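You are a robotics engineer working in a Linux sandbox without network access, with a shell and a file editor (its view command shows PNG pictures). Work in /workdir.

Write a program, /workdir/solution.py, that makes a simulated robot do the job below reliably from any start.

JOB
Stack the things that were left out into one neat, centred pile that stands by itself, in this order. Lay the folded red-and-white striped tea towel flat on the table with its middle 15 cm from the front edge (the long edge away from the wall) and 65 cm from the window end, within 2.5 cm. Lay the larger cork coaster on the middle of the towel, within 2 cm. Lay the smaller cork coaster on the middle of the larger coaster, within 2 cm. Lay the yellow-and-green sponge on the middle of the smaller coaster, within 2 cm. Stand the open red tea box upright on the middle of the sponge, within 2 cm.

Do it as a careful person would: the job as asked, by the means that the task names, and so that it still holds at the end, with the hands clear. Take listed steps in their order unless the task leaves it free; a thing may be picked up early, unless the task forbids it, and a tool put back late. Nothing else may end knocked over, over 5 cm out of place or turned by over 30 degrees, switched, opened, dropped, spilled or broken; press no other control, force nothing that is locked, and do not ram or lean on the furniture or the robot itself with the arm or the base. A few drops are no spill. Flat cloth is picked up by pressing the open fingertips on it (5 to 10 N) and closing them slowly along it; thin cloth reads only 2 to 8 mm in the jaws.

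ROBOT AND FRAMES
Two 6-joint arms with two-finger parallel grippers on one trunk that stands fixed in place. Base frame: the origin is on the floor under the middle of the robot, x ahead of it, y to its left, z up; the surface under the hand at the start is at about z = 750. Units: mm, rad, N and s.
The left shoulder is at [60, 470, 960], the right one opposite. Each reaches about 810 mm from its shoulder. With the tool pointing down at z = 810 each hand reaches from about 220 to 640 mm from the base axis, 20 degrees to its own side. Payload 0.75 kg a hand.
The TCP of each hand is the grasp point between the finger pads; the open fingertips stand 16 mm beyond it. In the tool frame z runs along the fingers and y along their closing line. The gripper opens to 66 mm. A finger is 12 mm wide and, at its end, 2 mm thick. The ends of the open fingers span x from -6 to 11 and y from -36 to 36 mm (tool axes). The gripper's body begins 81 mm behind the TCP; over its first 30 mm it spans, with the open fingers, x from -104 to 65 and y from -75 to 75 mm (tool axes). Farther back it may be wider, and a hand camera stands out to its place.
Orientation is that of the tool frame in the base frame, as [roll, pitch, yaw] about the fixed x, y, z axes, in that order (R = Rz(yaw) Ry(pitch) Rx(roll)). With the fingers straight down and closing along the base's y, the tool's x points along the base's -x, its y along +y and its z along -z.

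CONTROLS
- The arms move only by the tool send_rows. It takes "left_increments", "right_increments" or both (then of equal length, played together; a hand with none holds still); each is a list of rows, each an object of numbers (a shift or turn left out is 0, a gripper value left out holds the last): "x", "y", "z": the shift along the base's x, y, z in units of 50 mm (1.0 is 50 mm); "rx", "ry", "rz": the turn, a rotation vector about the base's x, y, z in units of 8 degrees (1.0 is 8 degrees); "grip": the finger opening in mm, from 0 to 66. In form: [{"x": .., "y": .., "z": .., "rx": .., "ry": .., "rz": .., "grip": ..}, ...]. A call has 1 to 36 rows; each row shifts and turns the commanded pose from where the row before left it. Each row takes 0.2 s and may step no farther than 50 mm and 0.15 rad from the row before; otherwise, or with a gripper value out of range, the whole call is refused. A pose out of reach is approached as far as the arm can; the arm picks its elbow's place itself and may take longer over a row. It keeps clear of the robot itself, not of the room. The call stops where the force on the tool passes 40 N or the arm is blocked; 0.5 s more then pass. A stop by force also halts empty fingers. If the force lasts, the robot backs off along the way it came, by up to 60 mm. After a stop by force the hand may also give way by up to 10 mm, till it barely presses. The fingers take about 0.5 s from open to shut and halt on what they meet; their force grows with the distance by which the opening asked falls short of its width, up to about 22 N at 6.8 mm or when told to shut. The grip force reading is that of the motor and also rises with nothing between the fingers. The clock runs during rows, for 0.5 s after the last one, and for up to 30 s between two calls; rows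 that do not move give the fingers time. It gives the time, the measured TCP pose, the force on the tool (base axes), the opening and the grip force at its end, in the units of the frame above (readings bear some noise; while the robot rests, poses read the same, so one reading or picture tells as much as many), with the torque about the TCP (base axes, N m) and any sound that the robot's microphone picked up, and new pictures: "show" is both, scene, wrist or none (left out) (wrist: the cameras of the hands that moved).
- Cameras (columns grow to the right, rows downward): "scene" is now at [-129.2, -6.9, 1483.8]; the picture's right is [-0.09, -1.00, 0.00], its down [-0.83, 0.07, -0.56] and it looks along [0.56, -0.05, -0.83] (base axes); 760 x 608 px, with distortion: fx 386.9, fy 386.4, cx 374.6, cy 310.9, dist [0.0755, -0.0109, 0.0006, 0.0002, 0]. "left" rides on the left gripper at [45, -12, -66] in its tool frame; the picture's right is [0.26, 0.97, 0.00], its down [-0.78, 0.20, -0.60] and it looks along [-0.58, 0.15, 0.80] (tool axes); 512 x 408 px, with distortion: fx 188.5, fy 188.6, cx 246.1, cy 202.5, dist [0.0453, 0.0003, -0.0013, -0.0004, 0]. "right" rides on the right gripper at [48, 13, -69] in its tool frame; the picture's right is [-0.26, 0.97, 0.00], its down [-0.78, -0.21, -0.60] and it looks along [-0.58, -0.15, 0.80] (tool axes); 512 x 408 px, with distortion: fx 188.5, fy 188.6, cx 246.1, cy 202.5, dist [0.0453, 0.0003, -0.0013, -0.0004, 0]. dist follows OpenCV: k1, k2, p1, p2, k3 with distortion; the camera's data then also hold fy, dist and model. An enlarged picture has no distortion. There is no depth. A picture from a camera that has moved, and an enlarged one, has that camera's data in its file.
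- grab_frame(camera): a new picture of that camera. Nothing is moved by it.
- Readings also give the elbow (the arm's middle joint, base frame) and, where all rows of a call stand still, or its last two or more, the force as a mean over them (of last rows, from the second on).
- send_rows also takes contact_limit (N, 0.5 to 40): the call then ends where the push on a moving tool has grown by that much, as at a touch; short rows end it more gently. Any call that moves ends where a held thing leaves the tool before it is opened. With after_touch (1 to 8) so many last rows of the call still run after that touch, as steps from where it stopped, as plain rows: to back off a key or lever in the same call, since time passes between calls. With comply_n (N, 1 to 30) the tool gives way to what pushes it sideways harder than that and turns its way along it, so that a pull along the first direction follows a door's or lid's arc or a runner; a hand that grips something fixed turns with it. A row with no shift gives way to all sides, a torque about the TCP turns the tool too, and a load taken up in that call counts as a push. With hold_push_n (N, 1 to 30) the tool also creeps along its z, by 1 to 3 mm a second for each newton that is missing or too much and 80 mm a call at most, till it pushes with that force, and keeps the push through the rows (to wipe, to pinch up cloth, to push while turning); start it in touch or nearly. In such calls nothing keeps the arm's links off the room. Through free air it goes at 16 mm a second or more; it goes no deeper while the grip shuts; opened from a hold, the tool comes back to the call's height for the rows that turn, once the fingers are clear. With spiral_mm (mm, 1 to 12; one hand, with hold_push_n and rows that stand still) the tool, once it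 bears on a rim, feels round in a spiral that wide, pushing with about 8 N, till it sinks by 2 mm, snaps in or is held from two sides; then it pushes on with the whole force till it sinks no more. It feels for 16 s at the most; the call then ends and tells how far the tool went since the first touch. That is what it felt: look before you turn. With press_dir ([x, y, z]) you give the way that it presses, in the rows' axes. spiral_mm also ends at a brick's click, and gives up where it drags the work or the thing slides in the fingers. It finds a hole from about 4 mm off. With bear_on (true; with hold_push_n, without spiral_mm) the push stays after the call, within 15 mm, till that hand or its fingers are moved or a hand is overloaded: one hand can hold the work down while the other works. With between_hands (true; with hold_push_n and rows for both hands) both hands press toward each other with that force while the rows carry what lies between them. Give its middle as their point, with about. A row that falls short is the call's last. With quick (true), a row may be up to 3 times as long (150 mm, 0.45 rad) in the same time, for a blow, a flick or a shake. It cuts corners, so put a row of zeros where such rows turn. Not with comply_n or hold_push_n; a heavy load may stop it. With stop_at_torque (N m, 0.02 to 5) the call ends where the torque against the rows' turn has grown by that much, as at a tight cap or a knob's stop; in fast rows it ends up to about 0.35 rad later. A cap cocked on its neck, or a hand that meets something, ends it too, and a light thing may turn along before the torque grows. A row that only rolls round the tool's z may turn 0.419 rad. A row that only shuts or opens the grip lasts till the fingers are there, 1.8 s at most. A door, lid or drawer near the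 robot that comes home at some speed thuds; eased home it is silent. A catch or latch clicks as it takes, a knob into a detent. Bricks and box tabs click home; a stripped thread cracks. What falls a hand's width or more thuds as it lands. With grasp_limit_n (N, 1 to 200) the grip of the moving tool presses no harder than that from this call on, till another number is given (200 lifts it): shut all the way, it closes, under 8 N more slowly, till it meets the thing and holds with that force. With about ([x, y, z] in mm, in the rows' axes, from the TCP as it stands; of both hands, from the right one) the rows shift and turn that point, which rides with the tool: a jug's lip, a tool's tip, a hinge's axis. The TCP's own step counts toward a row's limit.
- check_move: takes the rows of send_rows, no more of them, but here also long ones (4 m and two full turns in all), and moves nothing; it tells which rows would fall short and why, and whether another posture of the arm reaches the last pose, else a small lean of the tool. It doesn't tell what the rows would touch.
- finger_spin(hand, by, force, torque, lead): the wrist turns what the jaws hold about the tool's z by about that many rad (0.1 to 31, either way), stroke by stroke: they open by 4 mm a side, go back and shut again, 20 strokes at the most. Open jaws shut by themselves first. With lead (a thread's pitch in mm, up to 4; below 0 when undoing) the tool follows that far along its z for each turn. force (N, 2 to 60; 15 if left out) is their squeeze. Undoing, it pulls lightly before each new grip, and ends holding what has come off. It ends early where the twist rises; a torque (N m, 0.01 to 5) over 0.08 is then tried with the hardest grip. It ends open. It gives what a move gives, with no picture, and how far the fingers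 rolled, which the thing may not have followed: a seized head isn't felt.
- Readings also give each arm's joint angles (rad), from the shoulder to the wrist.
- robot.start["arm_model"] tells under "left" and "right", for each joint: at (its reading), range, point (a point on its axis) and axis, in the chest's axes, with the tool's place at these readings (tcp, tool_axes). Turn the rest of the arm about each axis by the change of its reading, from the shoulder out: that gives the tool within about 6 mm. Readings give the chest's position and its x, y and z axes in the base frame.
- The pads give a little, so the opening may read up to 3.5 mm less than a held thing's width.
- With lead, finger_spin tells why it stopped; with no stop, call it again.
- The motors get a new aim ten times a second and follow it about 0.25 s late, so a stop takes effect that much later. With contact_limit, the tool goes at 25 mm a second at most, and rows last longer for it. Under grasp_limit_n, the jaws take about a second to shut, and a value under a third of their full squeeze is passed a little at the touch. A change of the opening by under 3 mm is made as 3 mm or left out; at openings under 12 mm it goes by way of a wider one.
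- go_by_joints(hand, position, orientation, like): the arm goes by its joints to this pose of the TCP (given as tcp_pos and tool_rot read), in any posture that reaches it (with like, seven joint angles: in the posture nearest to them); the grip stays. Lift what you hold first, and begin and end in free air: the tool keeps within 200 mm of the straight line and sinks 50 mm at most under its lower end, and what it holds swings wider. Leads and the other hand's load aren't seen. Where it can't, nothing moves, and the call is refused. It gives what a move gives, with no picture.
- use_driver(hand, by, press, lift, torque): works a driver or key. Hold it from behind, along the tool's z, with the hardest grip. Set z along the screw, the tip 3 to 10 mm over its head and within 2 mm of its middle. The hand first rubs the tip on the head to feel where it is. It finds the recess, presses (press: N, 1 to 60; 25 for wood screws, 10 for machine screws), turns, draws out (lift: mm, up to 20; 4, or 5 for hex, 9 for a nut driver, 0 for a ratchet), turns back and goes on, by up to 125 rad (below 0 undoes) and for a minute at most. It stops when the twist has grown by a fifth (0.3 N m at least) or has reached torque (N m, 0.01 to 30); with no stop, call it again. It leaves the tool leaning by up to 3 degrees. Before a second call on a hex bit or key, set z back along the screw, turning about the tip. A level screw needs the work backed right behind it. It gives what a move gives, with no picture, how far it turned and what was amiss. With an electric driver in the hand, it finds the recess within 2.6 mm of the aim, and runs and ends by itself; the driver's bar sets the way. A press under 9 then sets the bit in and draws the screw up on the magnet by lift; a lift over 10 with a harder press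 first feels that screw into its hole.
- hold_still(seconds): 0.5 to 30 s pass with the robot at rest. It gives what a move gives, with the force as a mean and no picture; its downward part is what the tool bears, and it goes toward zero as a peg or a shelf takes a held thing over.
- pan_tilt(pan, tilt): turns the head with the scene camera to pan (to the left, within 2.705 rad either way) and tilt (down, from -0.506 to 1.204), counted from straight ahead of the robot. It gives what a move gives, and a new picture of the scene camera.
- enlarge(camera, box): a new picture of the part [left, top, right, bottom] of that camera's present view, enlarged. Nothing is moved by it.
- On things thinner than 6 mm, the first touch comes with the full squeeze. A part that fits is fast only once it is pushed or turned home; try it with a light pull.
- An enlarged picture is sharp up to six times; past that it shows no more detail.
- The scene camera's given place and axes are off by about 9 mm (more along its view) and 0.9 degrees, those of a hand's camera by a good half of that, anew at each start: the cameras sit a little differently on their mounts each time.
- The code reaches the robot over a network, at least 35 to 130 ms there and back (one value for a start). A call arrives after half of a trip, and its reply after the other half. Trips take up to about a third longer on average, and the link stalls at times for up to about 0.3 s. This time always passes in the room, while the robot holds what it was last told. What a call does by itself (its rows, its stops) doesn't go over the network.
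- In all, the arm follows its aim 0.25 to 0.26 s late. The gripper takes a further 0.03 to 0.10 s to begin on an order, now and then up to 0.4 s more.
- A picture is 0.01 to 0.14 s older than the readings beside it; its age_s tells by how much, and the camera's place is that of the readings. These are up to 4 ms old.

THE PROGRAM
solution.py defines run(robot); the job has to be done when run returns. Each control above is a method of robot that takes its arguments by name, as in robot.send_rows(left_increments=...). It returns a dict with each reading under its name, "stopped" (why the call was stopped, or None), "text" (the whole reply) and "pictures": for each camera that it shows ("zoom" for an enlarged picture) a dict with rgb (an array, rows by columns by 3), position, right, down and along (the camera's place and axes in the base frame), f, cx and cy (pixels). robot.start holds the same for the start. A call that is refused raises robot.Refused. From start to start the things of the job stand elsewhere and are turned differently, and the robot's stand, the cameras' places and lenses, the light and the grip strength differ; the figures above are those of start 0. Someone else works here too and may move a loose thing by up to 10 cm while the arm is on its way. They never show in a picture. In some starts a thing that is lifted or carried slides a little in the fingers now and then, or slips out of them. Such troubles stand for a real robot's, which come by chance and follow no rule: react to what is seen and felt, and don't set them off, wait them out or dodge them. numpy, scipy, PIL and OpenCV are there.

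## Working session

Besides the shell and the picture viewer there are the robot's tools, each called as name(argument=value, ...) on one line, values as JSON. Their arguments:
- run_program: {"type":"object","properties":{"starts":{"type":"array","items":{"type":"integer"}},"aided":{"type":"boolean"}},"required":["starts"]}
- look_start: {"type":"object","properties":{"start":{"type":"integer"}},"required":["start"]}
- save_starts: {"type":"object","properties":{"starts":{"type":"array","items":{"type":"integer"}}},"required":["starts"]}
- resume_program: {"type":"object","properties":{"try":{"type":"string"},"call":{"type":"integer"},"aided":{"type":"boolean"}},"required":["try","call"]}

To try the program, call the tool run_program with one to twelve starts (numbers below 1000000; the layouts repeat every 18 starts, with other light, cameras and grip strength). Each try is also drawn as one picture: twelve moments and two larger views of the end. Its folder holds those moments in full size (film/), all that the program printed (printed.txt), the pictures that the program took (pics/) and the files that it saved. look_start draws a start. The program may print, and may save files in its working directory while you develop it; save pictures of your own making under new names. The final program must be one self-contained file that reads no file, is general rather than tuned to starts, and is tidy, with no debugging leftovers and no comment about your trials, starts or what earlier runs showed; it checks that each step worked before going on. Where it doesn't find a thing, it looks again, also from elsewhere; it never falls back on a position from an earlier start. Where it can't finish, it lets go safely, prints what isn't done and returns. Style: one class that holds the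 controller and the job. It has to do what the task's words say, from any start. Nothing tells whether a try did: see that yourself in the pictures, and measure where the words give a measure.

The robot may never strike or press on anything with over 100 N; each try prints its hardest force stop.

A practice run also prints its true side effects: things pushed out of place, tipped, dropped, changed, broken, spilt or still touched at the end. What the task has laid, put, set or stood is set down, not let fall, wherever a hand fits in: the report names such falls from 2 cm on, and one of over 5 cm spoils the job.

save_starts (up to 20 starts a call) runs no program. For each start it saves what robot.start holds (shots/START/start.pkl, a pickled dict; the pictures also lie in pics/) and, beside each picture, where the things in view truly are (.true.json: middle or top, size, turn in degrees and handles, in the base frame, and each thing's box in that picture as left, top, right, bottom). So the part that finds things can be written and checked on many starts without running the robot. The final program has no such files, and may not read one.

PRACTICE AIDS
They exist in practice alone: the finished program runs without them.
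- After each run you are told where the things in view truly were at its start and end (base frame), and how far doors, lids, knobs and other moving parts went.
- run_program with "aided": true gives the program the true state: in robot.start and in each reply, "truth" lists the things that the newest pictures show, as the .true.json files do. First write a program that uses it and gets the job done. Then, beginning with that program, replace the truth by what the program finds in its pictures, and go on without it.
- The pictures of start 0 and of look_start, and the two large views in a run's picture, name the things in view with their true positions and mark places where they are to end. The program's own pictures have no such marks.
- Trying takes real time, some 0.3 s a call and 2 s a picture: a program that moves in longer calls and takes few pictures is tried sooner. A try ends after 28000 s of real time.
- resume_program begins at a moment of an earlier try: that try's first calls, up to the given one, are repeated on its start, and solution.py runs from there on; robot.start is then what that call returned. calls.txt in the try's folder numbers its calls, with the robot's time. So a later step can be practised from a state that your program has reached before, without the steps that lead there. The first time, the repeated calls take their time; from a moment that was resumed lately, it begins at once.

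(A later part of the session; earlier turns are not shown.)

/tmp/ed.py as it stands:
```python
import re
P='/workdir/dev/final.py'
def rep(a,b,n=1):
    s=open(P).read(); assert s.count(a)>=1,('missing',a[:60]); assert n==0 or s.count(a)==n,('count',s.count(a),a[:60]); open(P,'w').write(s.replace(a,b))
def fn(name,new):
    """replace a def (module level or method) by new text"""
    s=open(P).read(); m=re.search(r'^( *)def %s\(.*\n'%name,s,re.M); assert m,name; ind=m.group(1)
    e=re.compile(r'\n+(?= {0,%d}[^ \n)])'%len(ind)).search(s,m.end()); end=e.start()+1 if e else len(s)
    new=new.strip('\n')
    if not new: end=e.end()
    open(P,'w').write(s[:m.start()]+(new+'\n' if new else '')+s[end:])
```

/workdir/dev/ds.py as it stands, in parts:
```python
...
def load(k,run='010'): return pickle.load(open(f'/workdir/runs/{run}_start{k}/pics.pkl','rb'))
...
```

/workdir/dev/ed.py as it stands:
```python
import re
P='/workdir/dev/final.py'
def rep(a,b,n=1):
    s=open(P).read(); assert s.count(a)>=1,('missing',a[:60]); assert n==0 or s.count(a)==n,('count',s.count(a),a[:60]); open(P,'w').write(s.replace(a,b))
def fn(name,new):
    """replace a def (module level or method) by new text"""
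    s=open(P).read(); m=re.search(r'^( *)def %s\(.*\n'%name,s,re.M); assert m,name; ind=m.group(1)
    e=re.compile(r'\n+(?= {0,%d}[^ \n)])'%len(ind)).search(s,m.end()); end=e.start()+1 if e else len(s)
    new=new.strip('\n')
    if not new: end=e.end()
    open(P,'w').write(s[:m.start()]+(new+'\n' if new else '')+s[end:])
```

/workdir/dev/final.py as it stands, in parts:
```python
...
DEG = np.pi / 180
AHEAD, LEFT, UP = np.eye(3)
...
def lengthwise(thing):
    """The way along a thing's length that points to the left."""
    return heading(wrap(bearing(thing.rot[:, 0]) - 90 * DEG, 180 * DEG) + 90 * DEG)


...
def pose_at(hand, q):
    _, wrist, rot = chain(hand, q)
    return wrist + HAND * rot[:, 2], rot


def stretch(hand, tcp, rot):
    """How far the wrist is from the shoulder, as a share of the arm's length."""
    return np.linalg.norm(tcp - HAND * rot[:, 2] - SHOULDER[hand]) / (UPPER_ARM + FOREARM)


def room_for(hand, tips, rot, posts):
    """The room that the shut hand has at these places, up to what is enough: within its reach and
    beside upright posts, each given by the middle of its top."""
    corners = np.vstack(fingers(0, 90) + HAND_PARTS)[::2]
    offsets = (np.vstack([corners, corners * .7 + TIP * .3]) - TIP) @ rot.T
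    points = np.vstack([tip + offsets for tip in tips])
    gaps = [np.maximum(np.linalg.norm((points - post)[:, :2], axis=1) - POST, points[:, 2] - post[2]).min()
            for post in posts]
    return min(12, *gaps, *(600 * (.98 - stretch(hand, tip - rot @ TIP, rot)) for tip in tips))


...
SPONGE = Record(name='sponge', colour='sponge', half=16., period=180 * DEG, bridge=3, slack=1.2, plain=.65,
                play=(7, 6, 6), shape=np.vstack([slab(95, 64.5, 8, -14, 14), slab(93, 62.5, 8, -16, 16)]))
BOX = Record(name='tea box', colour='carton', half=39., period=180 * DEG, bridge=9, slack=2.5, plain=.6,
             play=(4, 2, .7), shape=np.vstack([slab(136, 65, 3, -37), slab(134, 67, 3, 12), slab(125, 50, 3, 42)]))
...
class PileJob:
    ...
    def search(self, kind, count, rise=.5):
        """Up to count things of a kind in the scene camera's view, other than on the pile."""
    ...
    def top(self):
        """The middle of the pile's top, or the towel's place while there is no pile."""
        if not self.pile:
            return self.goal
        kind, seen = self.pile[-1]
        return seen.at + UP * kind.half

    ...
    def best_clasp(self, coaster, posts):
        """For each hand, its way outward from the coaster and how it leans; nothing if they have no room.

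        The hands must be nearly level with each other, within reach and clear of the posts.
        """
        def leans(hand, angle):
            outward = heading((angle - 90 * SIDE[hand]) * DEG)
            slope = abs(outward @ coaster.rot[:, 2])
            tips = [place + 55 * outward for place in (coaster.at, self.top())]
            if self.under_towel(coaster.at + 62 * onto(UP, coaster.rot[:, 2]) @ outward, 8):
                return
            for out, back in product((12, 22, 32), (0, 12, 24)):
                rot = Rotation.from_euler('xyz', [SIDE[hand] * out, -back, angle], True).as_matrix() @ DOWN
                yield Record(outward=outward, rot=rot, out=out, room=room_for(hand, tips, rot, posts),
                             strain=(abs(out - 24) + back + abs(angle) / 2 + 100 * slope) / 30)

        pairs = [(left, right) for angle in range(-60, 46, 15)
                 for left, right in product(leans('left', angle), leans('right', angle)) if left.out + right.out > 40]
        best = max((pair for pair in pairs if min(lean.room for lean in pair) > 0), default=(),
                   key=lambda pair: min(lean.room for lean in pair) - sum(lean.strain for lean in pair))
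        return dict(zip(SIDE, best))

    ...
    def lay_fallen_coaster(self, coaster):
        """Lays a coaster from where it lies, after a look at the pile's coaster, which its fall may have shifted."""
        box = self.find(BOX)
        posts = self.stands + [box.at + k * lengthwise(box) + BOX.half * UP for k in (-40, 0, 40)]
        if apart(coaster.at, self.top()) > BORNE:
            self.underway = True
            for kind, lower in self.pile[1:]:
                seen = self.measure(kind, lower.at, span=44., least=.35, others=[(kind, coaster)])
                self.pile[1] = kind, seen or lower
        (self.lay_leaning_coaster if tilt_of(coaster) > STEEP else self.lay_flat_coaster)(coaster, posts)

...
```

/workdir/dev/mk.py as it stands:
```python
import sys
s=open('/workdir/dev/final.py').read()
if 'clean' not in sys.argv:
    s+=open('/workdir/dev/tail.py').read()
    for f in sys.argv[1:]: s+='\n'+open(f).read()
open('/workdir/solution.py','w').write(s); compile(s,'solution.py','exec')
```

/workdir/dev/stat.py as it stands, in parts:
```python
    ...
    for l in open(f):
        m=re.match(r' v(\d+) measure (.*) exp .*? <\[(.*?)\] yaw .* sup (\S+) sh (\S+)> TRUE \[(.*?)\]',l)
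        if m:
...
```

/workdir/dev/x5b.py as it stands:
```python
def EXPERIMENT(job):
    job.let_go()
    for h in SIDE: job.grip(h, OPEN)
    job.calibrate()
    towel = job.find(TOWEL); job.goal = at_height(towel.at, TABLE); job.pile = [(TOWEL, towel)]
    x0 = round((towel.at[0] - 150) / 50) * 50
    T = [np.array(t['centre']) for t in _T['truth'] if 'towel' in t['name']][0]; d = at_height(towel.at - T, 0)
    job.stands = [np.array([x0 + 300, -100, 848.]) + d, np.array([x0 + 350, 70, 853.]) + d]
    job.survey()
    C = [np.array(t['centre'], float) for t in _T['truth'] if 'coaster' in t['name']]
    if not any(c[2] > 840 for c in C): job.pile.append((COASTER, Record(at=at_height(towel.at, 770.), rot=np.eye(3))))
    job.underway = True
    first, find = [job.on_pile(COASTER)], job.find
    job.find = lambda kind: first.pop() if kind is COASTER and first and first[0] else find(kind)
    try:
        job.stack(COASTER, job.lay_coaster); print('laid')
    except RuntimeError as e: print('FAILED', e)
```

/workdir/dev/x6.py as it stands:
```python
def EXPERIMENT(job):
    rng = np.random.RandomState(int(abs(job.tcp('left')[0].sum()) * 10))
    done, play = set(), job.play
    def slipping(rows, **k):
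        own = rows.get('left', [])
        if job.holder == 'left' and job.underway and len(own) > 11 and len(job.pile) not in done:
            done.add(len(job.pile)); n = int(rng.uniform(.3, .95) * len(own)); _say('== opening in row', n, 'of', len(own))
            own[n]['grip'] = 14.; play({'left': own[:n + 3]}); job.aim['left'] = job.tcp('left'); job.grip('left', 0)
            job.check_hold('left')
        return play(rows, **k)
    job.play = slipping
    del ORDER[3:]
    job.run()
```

resume_program(try="058_start3", call=100, aided=true)

```text
start 3: the program ran to its end; ended at 350 s after 160 calls; force stops 0; side effects: none; picture: runs/062_start3/film.png
truly, at the start (base frame, mm): folded tea towel middle [375.0, 234.0, 758.0], turned -168.0 degrees; table top [630.0, 150.0, 750.0], turned -90.0 degrees; coaster middle [550.0, -100.0, 848.0], turned -90.0 degrees; coaster middle [600.0, 70.0, 853.0], turned -90.0 degrees; sponge middle [616.0, 193.0, 766.0]; tea box middle [370.0, -247.0, 789.0], turned -90.0 degrees; mug middle [560.0, -82.0, 797.0], turned 90.0 degrees; blue ice cream ball middle [613.0, -220.0, 779.0], turned -10.0 degrees; green ice cream ball middle [631.0, -188.0, 779.0], turned -50.0 degrees; milk jug middle [618.0, 70.0, 800.0], turned 0.0 degrees; mug middle [570.0, 445.0, 797.0], turned 110.0 degrees; blue ice cream ball middle [630.0, -208.0, 767.0], turned 110.0 degrees; small bowl middle [650.0, -220.0, 773.0], turned -90.0 degrees; green ice cream ball middle [650.0, -220.0, 767.0], turned -90.0 degrees; green ice cream ball middle [668.0, -188.0, 779.0], turned -90.0 degrees; green ice cream ball middle [649.0, -245.0, 767.0], turned -50.0 degrees
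truly, at the end (base frame, mm): folded tea towel middle [405.0, 44.0, 758.0], turned -176.0 degrees; table top [630.0, 150.0, 750.0], turned -90.0 degrees; coaster middle [399.0, 50.0, 776.0], turned -178.0 degrees; coaster middle [398.0, 50.0, 770.0], turned -88.0 degrees; sponge middle [616.0, 193.0, 766.0]; tea box middle [389.0, -199.0, 789.0], turned -93.0 degrees; mug middle [570.0, 445.0, 797.0], turned 110.0 degrees; tall glass middle [590.0, 550.0, 825.0], turned -90.0 degrees; cocoa biscuit middle [605.0, -459.0, 761.0], turned -90.0 degrees; cocoa biscuit middle [605.0, -511.0, 761.0], turned -86.0 degrees; pint glass middle [569.0, 661.0, 825.0], turned -90.0 degrees; side plate middle [625.0, -485.0, 760.0], turned -90.0 degrees; cocoa biscuit middle [645.0, -459.0, 761.0], turned -94.0 degrees
laid
```

```bash
cd /workdir; grep  '==\|!!\|measure coaster' runs/062_start3/log.txt | grep -v 'None\|point_at\|clasp_c\|lay_coaster\|lay_fl' | cut -c1-150 | tail -14; cd dev; cp final.py final_v8.py; python3 mk.py x6.py
```

```text
 v20 measure coaster exp [400.3 43.2 770. ] <[380.5 59.4 770. ] yaw -1 tilt 0.0 sup 0.99 sh 0.99> TRUE [379.0, 66.0, 770.0] yaw -88.0 tilt 0
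 v21 measure coaster exp [453.6 -23.9 768.5] <[453.4 -23.9 768.7] yaw -176 tilt 0.2 sup 0.98 sh 0.98> TRUE [451.0, -17.0, 770.0] yaw -172.0 tilt 180
== let_go
 v30 measure coaster exp [380.5 59.4 776. ] <[381.5 59.3 776. ] yaw 1 tilt 0.0 sup 0.87 sh 0.34> TRUE [380.0, 66.0, 776.0] yaw -176.0 tilt 180
== lay_fallen_coaster <[381.5 59.3 776. ] yaw 1 tilt 0.0 sup 0.87 sh 0.34>
 v33 measure coaster exp [381.5 59.3 776. ] <[381.5 59.2 776. ] yaw 1 tilt 0.0 sup 0.89 sh 0.35> TRUE [380.0, 66.0, 776.0] yaw -176.0 tilt 180
== let_go
 v42 measure coaster exp [380.5 59.4 776. ] <[404.8 62.2 776. ] yaw -0 tilt 0.0 sup 0.98 sh 0.56> TRUE [403.0, 68.0, 770.0] yaw -89.0 tilt 0
 v43 measure coaster exp [380.5 59.4 776. ] <[404.6 62. 776. ] yaw -0 tilt 0.0 sup 1.00 sh 1.00> TRUE [403.0, 68.0, 770.0] yaw -89.0 tilt 0
== lay_fallen_coaster <[404.6 62. 776. ] yaw -0 tilt 0.0 sup 1.00 sh 1.00>
 v46 measure coaster exp [404.6 62. 776. ] <[404.9 62.3 776. ] yaw 1 tilt 0.0 sup 0.96 sh 0.30> TRUE [404.0, 69.0, 776.0] yaw -179.0 tilt 180
== let_go
 v55 measure coaster exp [409. 57.9 775.9] <[395.5 43.1 776. ] yaw -2 tilt 0.1 sup 0.77 sh 0.40> TRUE [399.0, 50.0, 776.0] yaw -178.0 tilt 180
 v56 measure coaster exp [409. 57.9 775.9] <[399.4 43.4 776. ] yaw 0 tilt 0.0 sup 1.00 sh 1.00> TRUE [399.0, 50.0, 776.0] yaw -178.0 tilt 180
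```

run_program(starts=[1,2,4,5], aided=true)

```text
start 1: the program ran to its end; ended at 210 s after 158 calls; force stops 0; side effects: mat was dropped, not set down; coaster was let fall 9 cm into its place; picture: runs/063_start1/film.png
truly, at the start (base frame, mm): folded tea towel middle [327.0, 249.0, 758.0], turned -161.0 degrees; table top [630.0, 150.0, 750.0], turned -90.0 degrees; coaster middle [550.0, -100.0, 848.0], turned -90.0 degrees; coaster middle [600.0, 70.0, 853.0], turned -90.0 degrees; sponge middle [517.0, 289.0, 766.0]; tea box middle [394.0, -282.0, 789.0], turned -90.0 degrees; milk jug middle [618.0, 70.0, 800.0], turned 0.0 degrees; mug middle [560.0, -82.0, 797.0], turned 90.0 degrees; mug middle [570.0, 445.0, 797.0], turned 110.0 degrees
truly, at the end (base frame, mm): folded tea towel middle [401.0, 49.0, 758.0], turned -169.0 degrees; table top [630.0, 150.0, 750.0], turned -90.0 degrees; coaster middle [396.0, 47.0, 770.0], turned -82.0 degrees; coaster middle [387.0, 48.0, 776.0], turned -104.0 degrees; sponge middle [517.0, 289.0, 766.0]; tea box middle [394.0, -282.0, 789.0], turned -90.0 degrees; mug middle [570.0, 445.0, 797.0], turned 110.0 degrees; paper straw middle [585.0, 635.0, 858.0], turned -50.0 degrees; tall glass middle [590.0, 550.0, 825.0], turned -90.0 degrees; pint glass middle [569.0, 661.0, 825.0], turned -90.0 degrees; cocoa biscuit middle [605.0, -459.0, 761.0], turned -90.0 degrees; cocoa biscuit middle [605.0, -511.0, 761.0], turned -86.0 degrees; side plate middle [625.0, -485.0, 760.0], turned -90.0 degrees
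Looking again, as the left hand has lost its hold.
Looking again, as the left hand has lost its hold.
The pile stands.

start 2: the program ran to its end; ended at 546 s after 431 calls; force stops 0; side effects: mat was dropped, not set down; coaster was let fall 5 cm into its place; picture: runs/063_start2/film.png
truly, at the start (base frame, mm): folded tea towel middle [328.0, 298.0, 758.0], turned -69.0 degrees; table top [630.0, 150.0, 750.0], turned -90.0 degrees; coaster middle [550.0, -100.0, 848.0], turned -90.0 degrees; coaster middle [600.0, 70.0, 853.0], turned -90.0 degrees; sponge middle [554.0, 256.0, 766.0]; tea box middle [405.0, -192.0, 789.0], turned -90.0 degrees; mug middle [560.0, -82.0, 797.0], turned 90.0 degrees; blue ice cream ball middle [613.0, -220.0, 779.0], turned -10.0 degrees; green ice cream ball middle [631.0, -188.0, 779.0], turned -50.0 degrees; milk jug middle [618.0, 70.0, 800.0], turned 0.0 degrees; blue ice cream ball middle [630.0, -208.0, 767.0], turned 110.0 degrees; green ice cream ball middle [628.0, -233.0, 767.0], turned 150.0 degrees; small bowl middle [650.0, -220.0, 773.0], turned -90.0 degrees; green ice cream ball middle [668.0, -188.0, 779.0], turned -90.0 degrees; green ice cream ball middle [650.0, -221.0, 767.0], turned -90.0 degrees; green ice cream ball middle [649.0, -245.0, 767.0], turned -50.0 degrees
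truly, at the end (base frame, mm): folded tea towel middle [407.0, 55.0, 758.0], turned -88.0 degrees; table top [630.0, 150.0, 750.0], turned -90.0 degrees; coaster middle [406.0, 60.0, 770.0], turned -81.0 degrees; coaster middle [403.0, 60.0, 776.0], turned 99.0 degrees; sponge middle [554.0, 256.0, 766.0]; tea box middle [405.0, -192.0, 789.0], turned -90.0 degrees; mug middle [570.0, 445.0, 797.0], turned 110.0 degrees; tall glass middle [590.0, 550.0, 825.0], turned -90.0 degrees; cocoa biscuit middle [605.0, -459.0, 761.0], turned -90.0 degrees; pint glass middle [570.0, 661.0, 825.0], turned -90.0 degrees; cocoa biscuit middle [605.0, -511.0, 761.0], turned -86.0 degrees; side plate middle [625.0, -485.0, 760.0], turned -90.0 degrees; cocoa biscuit middle [645.0, -459.0, 761.0], turned -94.0 degrees
truly, parts that move: window handle turns from 0 (shut) to 90 (open) degrees: 0 at the start, 0 to 0 on the way, 0 at the end
Looking again, as the left hand has lost its hold.
Looking again, as the left hand has lost its hold.
The pile stands.

start 4: the program ran to its end; ended at 207 s after 152 calls; force stops 0; side effects: mat was dropped, not set down; coaster was let fall 10 cm into its place; picture: runs/063_start4/film.png
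truly, at the start (base frame, mm): folded tea towel middle [378.0, 308.0, 758.0], turned 117.0 degrees; table top [630.0, 150.0, 750.0], turned -90.0 degrees; coaster middle [550.0, -100.0, 848.0], turned -90.0 degrees; coaster middle [600.0, 70.0, 853.0], turned -90.0 degrees; sponge middle [609.0, 296.0, 766.0]; tea box middle [466.0, -229.0, 789.0], turned -90.0 degrees; mug middle [560.0, -82.0, 797.0], turned 90.0 degrees; milk jug middle [618.0, 70.0, 800.0], turned 0.0 degrees; blue ice cream ball middle [613.0, -220.0, 779.0], turned -10.0 degrees; green ice cream ball middle [631.0, -188.0, 779.0], turned -50.0 degrees
truly, at the end (base frame, mm): folded tea towel middle [403.0, 52.0, 758.0], turned 93.0 degrees; table top [630.0, 150.0, 750.0], turned -90.0 degrees; coaster middle [396.0, 47.0, 770.0], turned -79.0 degrees; coaster middle [386.0, 48.0, 776.0], turned -126.0 degrees; sponge middle [609.0, 296.0, 766.0]; tea box middle [466.0, -229.0, 789.0], turned -90.0 degrees; window handle middle [246.0, -699.0, 1287.0], turned to 0.0 degrees (shut 0.0, open 90.0); mug middle [570.0, 445.0, 797.0], turned 110.0 degrees; tall glass middle [590.0, 550.0, 825.0], turned -90.0 degrees; cocoa biscuit middle [605.0, -459.0, 761.0], turned -90.0 degrees; cocoa biscuit middle [605.0, -511.0, 761.0], turned -86.0 degrees; pint glass middle [570.0, 661.0, 825.0], turned -90.0 degrees; side plate middle [625.0, -485.0, 760.0], turned -90.0 degrees; cocoa biscuit middle [645.0, -459.0, 761.0], turned -94.0 degrees
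truly, parts that move: window handle turns from 0 (shut) to 90 (open) degrees: 0 at the start, 0 to 0 on the way, 0 at the end
Looking again, as the left hand has lost its hold.
Looking again, as the left hand has lost its hold.
The pile stands.

start 5: the program ran to its end; ended at 506 s after 367 calls; force stops 6, the hardest at 40 N; side effects: none; picture: runs/063_start5/film.png
truly, at the start (base frame, mm): folded tea towel middle [350.0, 365.0, 758.0], turned -118.0 degrees; table top [630.0, 150.0, 750.0], turned -90.0 degrees; coaster middle [550.0, -100.0, 848.0], turned -90.0 degrees; coaster middle [600.0, 70.0, 853.0], turned -90.0 degrees; sponge middle [595.0, 218.0, 766.0]; tea box middle [369.0, -362.0, 789.0], turned -90.0 degrees; mug middle [560.0, -82.0, 797.0], turned 90.0 degrees; blue ice cream ball middle [613.0, -220.0, 779.0], turned -10.0 degrees; green ice cream ball middle [631.0, -188.0, 779.0], turned -50.0 degrees; milk jug middle [618.0, 70.0, 800.0], turned 0.0 degrees; blue ice cream ball middle [630.0, -208.0, 767.0], turned 110.0 degrees; small bowl middle [650.0, -220.0, 773.0], turned -90.0 degrees; green ice cream ball middle [650.0, -221.0, 767.0], turned -90.0 degrees; green ice cream ball middle [668.0, -188.0, 779.0], turned -90.0 degrees; green ice cream ball middle [649.0, -245.0, 767.0], turned -50.0 degrees; green ice cream ball middle [671.0, -208.0, 767.0], turned 30.0 degrees
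truly, at the end (base frame, mm): folded tea towel middle [402.0, 57.0, 758.0], turned -95.0 degrees; table top [630.0, 150.0, 750.0], turned -90.0 degrees; coaster middle [395.0, 54.0, 770.0], turned -83.0 degrees; coaster middle [537.0, 124.0, 753.0], turned -84.0 degrees; sponge middle [601.0, 246.0, 766.0]; tea box middle [369.0, -362.0, 789.0], turned -90.0 degrees; milk jug middle [618.0, 70.0, 800.0], turned 0.0 degrees; mug middle [560.0, -82.0, 797.0], turned 90.0 degrees; crumpled foil lid middle [751.0, 282.0, 753.0], turned -38.0 degrees; opened yoghurt bottle middle [715.0, 350.0, 799.0], turned 80.0 degrees; mug middle [570.0, 445.0, 797.0], turned 110.0 degrees; green ice cream ball middle [631.0, -188.0, 779.0], turned -50.0 degrees; green ice cream ball middle [668.0, -188.0, 779.0], turned -90.0 degrees; white yoghurt bottle middle [876.0, 159.0, 799.0], turned 110.0 degrees; round glass middle [852.0, 41.0, 796.0], turned -90.0 degrees; foil lid of the white yoghurt bottle middle [879.0, 160.0, 846.0]
Looking again, as the tea towel is not where it was.
Looking again, as the left hand has lost its hold.
Looking again, as the left hand has lost its hold.
Looking again, as the coaster is not between the hands.
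Looking again, as an arm was stopped (stopped in row 4 (right hand): the force on the tool passed its limit at 40 N (the readings are from after the stop); the commanded pose is now the measured one).
Looking again, as an arm was stopped (stopped in row 6 (right hand): the force on the tool passed its limit at 40 N (the readings are from after the stop); the commanded pose is now the measured one).
Looking again, as an arm was stopped (stopped in row 5 (right hand): the force on the tool passed its limit at 40 N (the readings are from after the stop); the commanded pose is now the measured one).
Looking again, as an arm was stopped (stopped in row 4 (right hand): the force on the tool passed its limit at 40 N (the readings are from after the stop); the commanded pose is now the measured one).
Looking again, as the coaster has not come along.
Not done, as an arm was stopped (stopped in row 2 (right hand): the force on the tool passed its limit at 40 N (the readings are from after the stop); the commanded pose is now the measured one).
Not in its place: coaster.
```

```bash
cd /workdir; grep  '==\|!!\|STOP' runs/063_start2/log.txt | grep -v 'None\|point_at\|lay_coaster\|lay_fal\|let_go\|lower\|set_down' | cut -c1-165 | tail -22; echo; grep -n '==\|!!\|STOP' runs/063_start5/log.txt | grep -v 'None\|point_at\|lay_coaster\|lay_fal\|let_go\|lower\|set_down' | cut -c1-165 | tail -32
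```

```text
!! move RuntimeError('the left hand has lost its hold')
== lay_flat_coaster <[408.1 60. 769.2] yaw 1 tilt 0.1 sup 0.99 sh 0.99>
== clasp_coaster <[408.1 60. 769.2] yaw 1 tilt 0.1 sup 0.96 sh 0.96> l out [0. 1.] z [0. -53. -84.8] w 12 r out [0. -1.] z [0. 20.8 -97.8] w 12
== pinch_coaster left <[603.8 70.8 850.3] yaw -2 tilt 0.0 sup 1.00 sh 1.00> -0.8601699294540547
== opening in row 8 of 13
!! move RuntimeError('the left hand has lost its hold')
== lay_flat_coaster <[510.5 6.6 758.3] yaw -180 tilt 12.6 sup 1.00 sh 1.00>
== make_room <[510.5 6.6 758.4] yaw -180 tilt 12.6 sup 1.00 sh 1.00>
== slide_towel <[404.6 46.6 757.4] yaw 3 tilt 0.2> [371.7 154.1 750. ]
== lay_flat_coaster <[477.9 84.3 758. ] yaw -170 tilt 10.5 sup 0.99 sh 0.99>
== clasp_coaster <[477.9 84.3 758. ] yaw -170 tilt 10.5 sup 1.00 sh 1.00> l out [0. 1.] z [0. -37.5 -92.7] w 12 r out [0. -1.] z [37.7 37.5 -84.7] w 12
== slide_towel <[364.6 160.4 758.3] yaw 3 tilt 0.2> [401.7 54.1 750. ]
== lay_flat_coaster <[410.5 16. 775. ] yaw -1 tilt 0.0 sup 0.99 sh 0.99>
== clasp_coaster <[410.5 16. 775. ] yaw 0 tilt 0.0> l out [0.5 0.9] z [-2. -42.1 -90.7] w 12 r out [-0.5 -0.9] z [35.4 22.8 -90.7] w 12
== lay_flat_coaster <[397. 54.9 775. ] yaw -0 tilt 0.0 sup 0.97 sh 0.58>
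== clasp_coaster <[397.1 54.9 774.9] yaw -8 tilt 0.0 sup 1.00 sh 0.58> l out [0.5 0.9] z [-2. -42.1 -90.7] w 12 r out [-0.5 -0.9] z [35.4 22.8 -90.7] w 12
== lay_flat_coaster <[414.3 22.3 774.9] yaw -0 tilt 0.0 sup 1.00 sh 1.00>
== clasp_coaster <[414.3 22.3 774.9] yaw 0 tilt 0.0> l out [0.5 0.9] z [-2. -42.1 -90.7] w 12 r out [-0.5 -0.9] z [35.4 22.8 -90.7] w 12
== lay_flat_coaster <[398.3 57.1 774.6] yaw 1 tilt 0.0 sup 1.00 sh 0.57>
== clasp_coaster <[398.3 57.1 774.6] yaw -7 tilt 0.0 sup 1.00 sh 0.57> l out [0. 1.] z [0. -53. -84.8] w 12 r out [0. -1.] z [20.3 20.8 -95.7] w 12
== lay_flat_coaster <[419.2 28.7 774.6] yaw 0 tilt 0.0 sup 1.00 sh 1.00>
== clasp_coaster <[419.2 28.7 774.6] yaw 0 tilt 0.0> l out [0. 1.] z [0. -53. -84.8] w 12 r out [0. -1.] z [20.3 20.8 -95.7] w 12

176:!! move RuntimeError('the left hand has lost its hold')
191:== lay_flat_coaster <[543.8 122.6 748.5] yaw 164 tilt 0.5 sup 0.93 sh 0.93>
193:== clasp_coaster <[544.1 122.7 748.2] yaw 164 tilt 0.5 sup 0.94 sh 0.94> l out [0.5 0.9] z [-2. -42.1 -90.7] w 12 r out [-0.5 -0.9] z [56.4 28.6 -77.5] w 4
214: STOP short ['right hand out of reach, approached as far as the arm can: row 4 (row 4: joint 2 at its end (1 is at the shoulder); short by 6.0 mm and 0.0 rad)']
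221: STOP short ['right hand out of reach, approached as far as the arm can: row 2 (row 2: joint 2 at its end (1 is at the shoulder); short by 4.0 mm and 0.0 rad)']
228: STOP short ['right hand out of reach, approached as far as the arm can: row 2 (row 2: joint 2 at its end (1 is at the shoulder); short by 4.0 mm and 0.0 rad)']
235: STOP short ['right hand out of reach, approached as far as the arm can: row 2 (row 2: joint 2 at its end (1 is at the shoulder); short by 4.0 mm and 0.0 rad)']
240:!! clasp_coaster RuntimeError('the coaster is not between the hands')
259:== lay_flat_coaster <[541.2 120. 749.7] yaw 166 tilt 0.3 sup 0.93 sh 0.93>
261:== clasp_coaster <[542.1 120.1 748.8] yaw 163 tilt 0.4 sup 0.93 sh 0.93> l out [0.5 0.9] z [-2. -42.1 -90.7] w 12 r out [-0.5 -0.9] z [56.4 28.6 -77.5] w 7
281: STOP stopped in row 4 (right hand): the force on the tool passed its limit at 40 | 
282:!! move_both RuntimeError('an arm was stopped (stopped in row 4 (right hand): the force on the tool passed its limit at 40 N (the readings are from after the sto
301:== lay_flat_coaster <[539.9 118.4 751.1] yaw 166 tilt 0.2 sup 0.91 sh 0.91>
303:== clasp_coaster <[540.6 118.5 750.3] yaw 166 tilt 0.2 sup 0.93 sh 0.93> l out [0.5 0.9] z [-2. -42.1 -90.7] w 12 r out [-0.5 -0.9] z [56.4 28.6 -77.5] w 9
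323: STOP stopped in row 6 (right hand): the force on the tool passed its limit at 40 | 
324:!! move_both RuntimeError('an arm was stopped (stopped in row 6 (right hand): the force on the tool passed its limit at 40 N (the readings are from after the sto
343:== lay_flat_coaster <[540.8 119.2 750.1] yaw -171 tilt 0.1 sup 0.93 sh 0.93>
345:== clasp_coaster <[540.9 119.3 750. ] yaw -173 tilt 0.3 sup 0.91 sh 0.91> l out [0.5 0.9] z [-2. -42.1 -90.7] w 12 r out [-0.5 -0.9] z [56.4 28.6 -77.5] w 9
364: STOP stopped in row 5 (right hand): the force on the tool passed its limit at 40 | 
365:!! move_both RuntimeError('an arm was stopped (stopped in row 5 (right hand): the force on the tool passed its limit at 40 N (the readings are from after the sto
384:== lay_flat_coaster <[532.4 119.3 759.9] yaw 164 tilt 1.1 sup 0.90 sh 0.90>
386:== clasp_coaster <[531.6 119.2 760.8] yaw 164 tilt 1.2 sup 0.91 sh 0.91> l out [0.5 0.9] z [-2. -42.1 -90.7] w 12 r out [-0.5 -0.9] z [56.4 28.6 -77.5] w 12
405: STOP stopped in row 4 (right hand): the force on the tool passed its limit at 40 | 
406:!! move_both RuntimeError('an arm was stopped (stopped in row 4 (right hand): the force on the tool passed its limit at 40 N (the readings are from after the sto
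425:== lay_flat_coaster <[532.7 119.4 759.5] yaw 166 tilt 1.0 sup 0.89 sh 0.89>
427:== clasp_coaster <[531.1 119.2 761.4] yaw 167 tilt 1.3 sup 0.94 sh 0.94> l out [0.5 0.9] z [-2. -42.1 -90.7] w 12 r out [-0.5 -0.9] z [41.8 37.1 -83. ] w 12
446: STOP short ['right hand out of reach, approached as far as the arm can: row 5 (row 5: joint 2 at its end (1 is at the shoulder); short by 5.0 mm and 0.0 rad)']
459:!! lay_flat_coaster RuntimeError('the coaster has not come along')
461: STOP stopped in row 2 (right hand): the force on the tool passed its limit at 40 | 
462:!! move RuntimeError('an arm was stopped (stopped in row 2 (right hand): the force on the tool passed its limit at 40 N (the readings are from after the stop); t
464: STOP stopped in row 5 (right hand): the force on the tool passed its limit at 40 | 
465:!! move RuntimeError('an arm was stopped (stopped in row 5 (right hand): the force on the tool passed its limit at 40 N (the readings are from after the stop); t
```

```bash
cd /workdir; sed -n '188,240p' runs/063_start5/log.txt | cut -c1-150 | grep -v 'both l'; echo ...; sed -n '272,281p;452,464p' runs/063_start5/log.txt | cut -c1-150; echo; grep -n 'lay_flat_coaster <\[477.9' runs/063_start2/log.txt; grep 'measure coaster\|measure tea towel\|== slide\|== clasp' runs/063_start2/log.txt | grep -v None | cut -c1-150 | sed -n '/477.9 84.3 758. \] yaw -170 tilt 10.5 sup 1.00 sh 1.00> l/,$p' | head -12; python3 -c "
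import pickle;print([ (j['range']) for j in pickle.load(open(__import__('glob').glob('shots/*/start.pkl')[0],'rb'))['arm_model']['right']['joints']])" 2>&1 | tail -1
```

```text
== lay_fallen_coaster <[543.8 122.6 748.5] yaw 164 tilt 0.5 sup 0.93 sh 0.93>
 v56 measure tea box exp [369.5 -370.2 788.9] <[368.9 -370.7 788.8] yaw 90 tilt 0.0 sup 0.88 sh 0.88> TRUE [369.0, -362.0, 789.0] yaw -90.0 tilt 0
 v57 measure coaster exp [398.1 47.7 768.9] <[397.8 47.8 768.8] yaw 3 tilt 0.1 sup 0.99 sh 0.99> TRUE [399.0, 56.0, 770.0] yaw -83.0 tilt 0
== lay_flat_coaster <[543.8 122.6 748.5] yaw 164 tilt 0.5 sup 0.93 sh 0.93>
 v58 measure coaster exp [543.8 122.6 748.5] <[544.1 122.7 748.2] yaw 164 tilt 0.5 sup 0.94 sh 0.94> TRUE [542.0, 130.0, 753.0] yaw -79.0 tilt 0
== clasp_coaster <[544.1 122.7 748.2] yaw 164 tilt 0.5 sup 0.94 sh 0.94> l out [0.5 0.9] z [-2. -42.1 -90.7] w 12 r out [-0.5 -0.9] z [56.4 28.6 -77.5
== point_at left <[544.1 122.7 748.2] yaw 164 tilt 0.5 sup 0.94 sh 0.94> [575.1 176.3 748.3]
 #160 swing_to l [575.8 177.1 918.9] [0.7 0.8 0.7] F [-24. 10. -2.] op 0.0 26.0 [21 47 44 24 81 -13]
 #161 move l [576.3 175.6 874.2] [1.2 -0.7 0.9] F [4. -2. 6.] op 65.9 0.0 [21 48 51 25 74 -17]
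 v59 look coaster off [1.7 -4. 7.1] skew [-1.7 2.3 -0. ] sup 0.94 sh 0.94 mount 0.69 [3.9 2.6 -4.4]
 #163 grip l [574.3 179. 864.3] F [2. 0. 4.] op 0.0 26.2 [21 48 51 25 74 -17]
 #164 move l [575. 173.9 789.5] [-0.1 -2.4 1.3] F [4. -1. 5.] op 0.0 25.5 [23 53 56 24 63 -20]
 v60 look coaster off [0.8 0.2 5.5] skew [-0.4 2.8 0. ] sup 0.90 sh 0.65 mount 0.69 [3.9 2.6 -4.4]
 #166 move l [575.7 173.5 768.2] [0.6 -2.9 3.9] F [4. -3. 7.] op 0.0 25.7 [22 54 59 26 58 -23]
 #167 move l [572. 175.3 763.1] [-3.1 -1.1 -1.1] F [-11. 3. 6.] op 0.0 25.4 [22 54 60 27 58 -24]
 #168 move l [574.2 174.9 765.1] [-0.9 -1.4 0.8] F [-21. 5. 6.] op 0.0 26.1 [22 54 59 27 59 -24]
== point_at right <[544.1 122.7 748.2] yaw 164 tilt 0.5 sup 0.94 sh 0.94> [513.1 69. 748.2]
 #169 swing_to r [502.3 58. 918.7] [-1.2 0.5 -0.3] F [-18. -26. -2.] op 0.0 26.1 [55 49 45 -22 52 87]
 #170 move r [512.8 69.9 875.5] [-0.3 1. 2.3] F [-20. -27. -0.] op 65.9 0.0 [55 56 41 -23 49 88]
 v61 look coaster off [5.1 3.3 1.4] skew [-1.8 -0.6 -0. ] sup 0.97 sh 0.68 mount 0.69 [1.4 0.3 3.3]
 #172 grip r [508.5 67.3 875.1] F [-17. -25. -1.] op 0.0 25.6 [55 56 40 -23 50 87]
 #173 move r [513.7 70. 789.4] [0.6 1. 1.2] F [-13. -20. 5.] op 0.0 25.6 [54 64 42 -24 40 92]
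 v62 look coaster off [5.9 3.7 3.2] skew [-1.9 -1.5 -0. ] sup 0.93 sh 0.70 mount 0.69 [1.4 0.3 3.3]
 #175 move r [512.2 69.9 763.5] [-0.9 0.9 -0.7] F [-19. -27. 6.] op 0.0 25.8 [54 67 40 -24 39 92]
 #176 move l [578.3 168.6 755.6] [3.2 -7.8 11.4] F [-3. -1. 13.] op 0.0 26.0 [22 56 59 27 56 -25]
 #177 move r [514.4 70.4 749.3] [1.3 1.4 5.2] F [-16. -21. 10.] op 0.0 25.1 [54 69 39 -25 38 93]
 STOP short ['right hand out of reach, approached as far as the arm can: row 4 (row 4: joint 2 at its end (1 is at the shoulder); short by 6.0 mm and 
 #178 both r [516.4 72.7 749.5] [0. 0. 0.] F [-20. -29. 10.]
 #179 both r [516.6 73.2 749.5] [-0.6 -0.8 0. ] F [-20. -29. 9.]
 #180 both r [516.9 73.4 749.5] [-1. -1.9 0. ] F [-18. -26. 9.]
 STOP short ['right hand out of reach, approached as far as the arm can: row 2 (row 2: joint 2 at its end (1 is at the shoulder); short by 4.0 mm and 
 #181 both r [517. 73.5 749.5] [0. 0. 0.] F [-17. -25. 8.]
 #182 both r [516.8 74.5 749.4] [-0.9 -0.4 -0.1] F [0. 2. 3.]
 #183 both r [516.9 74.5 749.3] [-1.5 -1.7 -0.2] F [-6. -7. 5.]
 STOP short ['right hand out of reach, approached as far as the arm can: row 2 (row 2: joint 2 at its end (1 is at the shoulder); short by 4.0 mm and 
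 #184 both r [516.9 74.6 749.3] [0. 0. 0.] F [-5. -7. 6.]
 #185 both r [516.9 74.6 749.3] [-0.8 -1.3 0. ] F [-5. -6. 6.]
 #186 both r [516.9 74.6 749.4] [-1.5 -2.6 0.1] F [-20. -29. 8.]
 STOP short ['right hand out of reach, approached as far as the arm can: row 2 (row 2: joint 2 at its end (1 is at the shoulder); short by 4.0 mm and 
 #187 both r [516.9 74.7 749.3] [0. 0. 0.] F [-19. -26. 7.]
 #188 both r [516.9 74.7 749.3] [-0.8 -1.3 0. ] F [-17. -25. 7.]
!! clasp_coaster RuntimeError('the coaster is not between the hands')
...
 #214 swing_to r [507.3 62.7 919.3] [-0.6 0.1 0.3] F [-19. -27. -3.] op 0.0 25.8 [55 52 40 -22 54 86]
 #215 move r [510.6 64.9 870.9] [-0.5 -1.6 -2.9] F [1. 4. 6.] op 65.9 0.1 [55 56 42 -23 50 88]
 v76 look coaster off [5.6 2.2 0.8] skew [-2.1 -0.6 -0. ] sup 0.97 sh 0.68 mount 0.69 [1.4 0.3 3.3]
 #217 grip r [504.4 61.2 865.3] F [3. 3. 4.] op 0.0 25.9 [55 56 43 -23 49 88]
 #218 move r [511.5 66.4 789.8] [0.4 -0.1 1. ] F [-18. -25. 5.] op 0.0 25.6 [54 62 46 -26 38 93]
 v77 look coaster off [7. 3.3 1. ] skew [-2.6 -1.4 -0. ] sup 0.91 sh 0.71 mount 0.69 [1.4 0.3 3.3]
 #220 move r [511.6 67.2 766.2] [0.5 0.8 1.4] F [-18. -25. 6.] op 0.0 25.7 [54 65 43 -25 37 94]
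 #221 move l [575.2 167.7 756.7] [2.1 -6.1 11.9] F [-18. 3. 14.] op 0.0 26.0 [22 56 59 28 57 -24]
 #222 move r [512.9 67.9 751.4] [1.8 1.4 6.6] F [-15. -22. 10.] op 0.0 25.4 [54 67 43 -26 36 95]
 STOP stopped in row 4 (right hand): the force on the tool passed its limit at 40 | 
 #362 both r [502.6 72.1 761.2] [-1.4 -1.5 0. ] F [-21. -27. 8.]
 #363 both l [556.3 160.6 760.2] [1.9 1.3 3.4] F [18. -6. -5.]
 #363 both r [502.6 72.1 761.2] [-2.1 -2.8 0. ] F [-10. -15. 6.]
 #364 both l [556.1 160.6 759.8] [2.4 2.6 3. ] F [18. -4. 1.]
 #364 both r [502.6 72.2 761.1] [-2.9 -4. -0.1] F [-10. -15. 6.]
 #365 both l [554.3 158.2 786.6] [0.6 0.1 -2.5] F [11. -5. -8.]
 #365 both r [502.2 74.8 789.7] [-3.3 -1.4 -2.8] F [23. 31. -8.]
!! lay_flat_coaster RuntimeError('the coaster has not come along')
== let_go
 STOP stopped in row 2 (right hand): the force on the tool passed its limit at 40 | 
!! move RuntimeError('an arm was stopped (stopped in row 2 (right hand): the force on the tool passed its limit at 40 N (the readings are from after t
== let_go
 STOP stopped in row 5 (right hand): the force on the tool passed its limit at 40 | 

154:== lay_flat_coaster <[477.9 84.3 758. ] yaw -170 tilt 10.5 sup 0.99 sh 0.99>
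== clasp_coaster <[477.9 84.3 758. ] yaw -170 tilt 10.5 sup 1.00 sh 1.00> l out [0. 1.] z [0. -37.5 -92.7] w 12 r out [0. -1.] z [37.7 37.5 -84.7] w 1
 v66 measure tea towel exp [364.6 160.4 758.3] <[364.8 160.7 758.1] yaw 3 tilt 0.3 sup 0.81 sh 0.73> TRUE [363.0, 163.0, 758.0] yaw -88.0 tilt 0
 v71 measure coaster exp [373.9 125.7 775.2] <[371.2 125.9 775.1] yaw -0 tilt 0.0 sup 1.00 sh 1.00> TRUE [372.0, 125.0, 770.0] yaw -79.0 tilt 0
== slide_towel <[364.6 160.4 758.3] yaw 3 tilt 0.2> [401.7 54.1 750. ]
 v73 measure tea towel exp [400.7 60.7 758.3] <[400. 64.2 758.2] yaw 2 tilt 0.2 sup 0.81 sh 0.49> TRUE [399.0, 63.0, 756.0] yaw -87.0 tilt 0
 v74 measure tea towel exp [402.8 54.7 758.2] <[402.8 54.4 758.1] yaw 3 tilt 0.3 sup 0.82 sh 0.49> TRUE [402.0, 53.0, 756.0] yaw -87.0 tilt 0
 v77 measure tea towel exp [404.2 54.3 758.5] <[403.4 52.1 758.2] yaw 3 tilt 0.2 sup 0.87 sh 0.71> TRUE [402.0, 51.0, 758.0] yaw -87.0 tilt 0
 v83 measure coaster exp [410.1 17.7 775.1] <[410.5 16. 775. ] yaw -1 tilt 0.0 sup 0.99 sh 0.99> TRUE [406.0, 15.0, 776.0] yaw 90.0 tilt 180
== clasp_coaster <[410.5 16. 775. ] yaw 0 tilt 0.0> l out [0.5 0.9] z [-2. -42.1 -90.7] w 12 r out [-0.5 -0.9] z [35.4 22.8 -90.7] w 12
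 v91 measure tea towel exp [403.4 52.1 758.2] <[404.1 52.7 757.9] yaw 3 tilt 0.3 sup 0.94 sh 0.82> TRUE [402.0, 54.0, 758.0] yaw -87.0 tilt 0
 v96 measure coaster exp [410.5 16. 775. ] <[397. 54.9 775. ] yaw -0 tilt 0.0 sup 0.97 sh 0.58> TRUE [412.0, 20.0, 770.0] yaw -78.0 tilt 0
 v100 measure coaster exp [410.5 16. 769. ] <[413.8 20.7 769. ] yaw 1 tilt 0.1 sup 0.99 sh 0.57> TRUE [412.0, 20.0, 770.0] yaw -78.0 tilt 0
KeyError: 'joints'
```

```bash
cd /workdir/dev; cat > /tmp/t.py <<'E'
import re,glob,sys,numpy as np
from final import *
A=lambda s:np.array(s.replace(',',' ').split(),float)
R=[]
for f in sorted(glob.glob('/workdir/runs/0[2-6]*/log.txt')):
    L=open(f).read().split('\n'); on=False
    for i,l in enumerate(L):
        if l.startswith('== clasp_coaster'): on=True; q={}; F=[0]; res='ok'; at=re.search(r'<\[(.*?)\]',l)[1]
        elif on and l.startswith('== let_go'):
            on=False
            if len(q)==2 and len(F)>1 or res=='force':
                s=max(stretch(h,*pose_at(h,q[h]*DEG)) for h in q); R.append((s,max(F),max(q[h][1] for h in q),res,f.split('/')[3].replace('start','')))
        elif on:
            m=re.match(r' #\d+ move (\w) .* \[([-\d ]+)\]$',l)
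            if m: q['left' if m[1]=='l' else 'right']=A(m[2])
            m=re.match(r' #\d+ both (\w) .* F \[(.*?)\]',l)
            if m: F.append(np.linalg.norm(A(m[2])))
            if l.startswith('!!'): res='force' if 'stopped' in l else 'miss'
R.sort(reverse=True)
print(' | '.join('%.3f F%.0f q%.0f %s %s'%r for r in R[:36]))
E
PYTHONPATH=. python3 /tmp/t.py; grep -A34 'clasp_coaster <\[410.5 16. 775\|clasp_coaster <\[414.3 22.3\|clasp_coaster <\[419.2 28.7' ../runs/063_start2/log.txt | grep 'both' | awk 'NR%2==1{a=$0;next}{print a, $0}' | cut -c1-140 | head -24
```

```text
 #228 both l [439.6 60.1 770.1] [3.5 -0. 2. ] F [-14. 12. 4.]  #228 both r [385.6 -27.2 763. ] [0.6 0.9 1. ] F [-10. -14. 5.]
 #229 both l [439.3 59.3 770.3] [4. 0.5 2.2] F [-15. 15. 5.]  #229 both r [385.8 -26.6 763.2] [0.1 0.2 1.2] F [-10. -16. 5.]
 #230 both l [440.1 59.8 769.9] [5.4 2.3 1.9] F [-13. 14. 4.]  #230 both r [386.1 -25.5 763.2] [-0.4 0. 1.2] F [-11. -17. 5.]
 #231 both l [441.2 60.6 769.4] [7.3 4.3 1.4] F [-14. 17. 6.]  #231 both r [386.8 -24.1 763.1] [-0.4 0.1 1.1] F [-11. -16. 6.]
 #232 both l [442.5 61.1 769.1] [9.2 6.1 1.1] F [-7. 12. 4.]  #232 both r [387. -23.4 762.9] [-1. -0.5 0.9] F [-12. -18. 6.]
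 #233 both l [441.2 61.1 792.6] [8. 6.1 2.6] F [5. 3. -8.]  #233 both r [387.4 -23.6 781.3] [-0.5 -0.7 -2.7] F [4. 4. -11.]
 #314 both l [444.2 64.9 773.8] [4.2 -1.4 2.8] F [-14. 11. 4.]  #314 both r [389.6 -19.7 763.5] [0.9 2.1 1.5] F [-10. -14. 6.]
 #315 both l [444.1 63.6 774.3] [5. -1.4 3.3] F [-14. 11. 4.]  #315 both r [390.3 -18. 763.5] [0.8 2.5 1.5] F [-10. -14. 6.]
 #316 both l [443.9 61.9 774.9] [5.4 -1.8 3.9] F [-15. 12. 6.]  #316 both r [390.2 -17.6 763.5] [-0. 1.6 1.5] F [-9. -14. 5.]
 #317 both l [444.6 61.7 774.7] [6.9 -0.7 3.8] F [-13. 12. 5.]  #317 both r [391.1 -16. 763.4] [0.1 1.9 1.4] F [-11. -16. 5.]
 #318 both l [445.5 62. 774.4] [8.4 0.9 3.5] F [-9. 10. 4.]  #318 both r [391. -15.2 763.3] [-0.7 1.5 1.4] F [-11. -16. 7.]
 #319 both l [446. 62.3 774.5] [9.7 2.5 3.6] F [-7. 10. 4.]  #319 both r [391.1 -14.7 763.2] [-1.4 0.7 1.3] F [-10. -17. 7.]
 #410 both l [419.6 81.2 761.1] [0.4 1.6 -0.5] F [-12. 11. 5.]  #410 both r [421.2 -21.3 762.7] [2. 1. 1.1] F [-12. -15. 3.]
 #411 both l [420. 80.6 760.7] [0.8 2.4 -0.9] F [-13. 11. 6.]  #411 both r [421.2 -21.5 762. ] [2. -0.6 0.4] F [-12. -17. 4.]
 #412 both l [420.5 80.3 760.4] [1.3 3.6 -1.2] F [-12. 13. 6.]  #412 both r [421.4 -22. 761.4] [2.2 -2.5 -0.2] F [-13. -19. 5.]
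 #413 both l [421.5 80.3 760. ] [2.3 5.1 -1.6] F [-14. 16. 7.]  #413 both r [421.9 -21.7 760.5] [2.7 -3.7 -1. ] F [-14. -22. 6.]
 #414 both l [422.1 80.2 780.8] [2.8 4.9 -2.7] F [2. 4. -11.]  #414 both r [423. -21.8 782.1] [3.7 -3.8 -1.4] F [4. -1. -10.]Traceback (most recent call last):
  File "/tmp/t.py", line 2, in <module>
    from final import *
  File "/workdir/dev/final.py", line 11, in <module>
    import cv2
ModuleNotFoundError: No module named 'cv2'
```

```bash
cd /workdir/dev; sed -i 's/^from final import \*/sys.path.insert(0,"."); from final import */' /tmp/t.py; python3 /tmp/t.py
```

```text
0.971 F37 q69 miss 063_5 | 0.969 F39 q68 miss 063_5 | 0.962 F0 q67 force 063_5 | 0.962 F0 q67 force 063_5 | 0.962 F0 q67 force 063_5 | 0.957 F0 q66 force 063_5 | 0.957 F33 q66 force 027_58 | 0.954 F21 q64 force 027_9 | 0.949 F31 q61 ok 047_9 | 0.946 F31 q61 force 027_9 | 0.946 F30 q61 ok 048_9 | 0.943 F38 q57 ok 058_3 | 0.940 F36 q63 ok 056_87 | 0.940 F23 q61 force 027_9 | 0.937 F27 q60 force 027_9 | 0.931 F32 q57 ok 058_15 | 0.931 F31 q56 miss 061_3 | 0.928 F29 q62 force 027_58 | 0.928 F30 q60 force 027_58 | 0.925 F36 q57 ok 053_8 | 0.925 F29 q58 ok 061_3 | 0.921 F32 q58 miss 052_8 | 0.921 F28 q60 force 027_58 | 0.918 F30 q55 ok 063_1 | 0.914 F34 q57 miss 052_8 | 0.911 F30 q55 miss 055_87 | 0.911 F29 q55 ok 043_54 | 0.907 F33 q53 ok 027_9 | 0.903 F30 q52 ok 058_0 | 0.903 F30 q52 ok 063_2 | 0.900 F32 q54 ok 063_4 | 0.892 F37 q53 ok 052_8 | 0.892 F32 q55 ok 044_25 | 0.876 F27 q48 ok 063_2 | 0.876 F33 q50 ok 060_3 | 0.876 F31 q50 ok 062_3
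```

```bash
cd /workdir/dev; cat > /tmp/e.py <<'E'
from ed import *
rep('''def room_for(hand, tips, rot, posts):
    """The room that the shut hand has at these places, up to what is enough: within its reach and
    beside upright posts, each given by the middle of its top."""''','''def room_for(hand, tips, rot, posts, reach=.98):
    """The room that the shut hand has at these places, up to what is enough: within a share of its reach
    and beside upright posts, each given by the middle of its top."""''')
rep("600 * (.98 - stretch(", "600 * (reach - stretch(")
rep("room=room_for(hand, tips, rot, posts),\n", "room=room_for(hand, tips, rot, posts, .955),\n")
rep("The hands must be nearly level with each other, within reach and clear of the posts.", "The hands must be nearly level with each other, clear of the posts and near enough to press.")
rep("""        posts = self.stands + [box.at + k * lengthwise(box) + BOX.half * UP for k in (-40, 0, 40)]
""","""        posts = self.stands + [box.at + k * lengthwise(box) + BOX.half * UP for k in (-40, 0, 40)]
        posts += [sponge.at + SPONGE.half * UP for sponge in self.search(SPONGE, 1)]
""")
E
PYTHONPATH=. python3 /tmp/e.py; python3 mk.py x5b.py; sed -n '176,180p' ../runs/063_start5/log.txt | cut -c1-60
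```

```text
!! move RuntimeError('the left hand has lost its hold')
== let_go
 #147 move l [439.7 113.2 942.5] [1.4 -2.6 25.1] F [9. -11. 
 #148 swing_to l [321.3 429.8 1055.7] [1.3 -0.2 0.7] F [2. -
 v48 measure tea towel exp [402.1 48. 757.6] <[404.2 50.6 75
```

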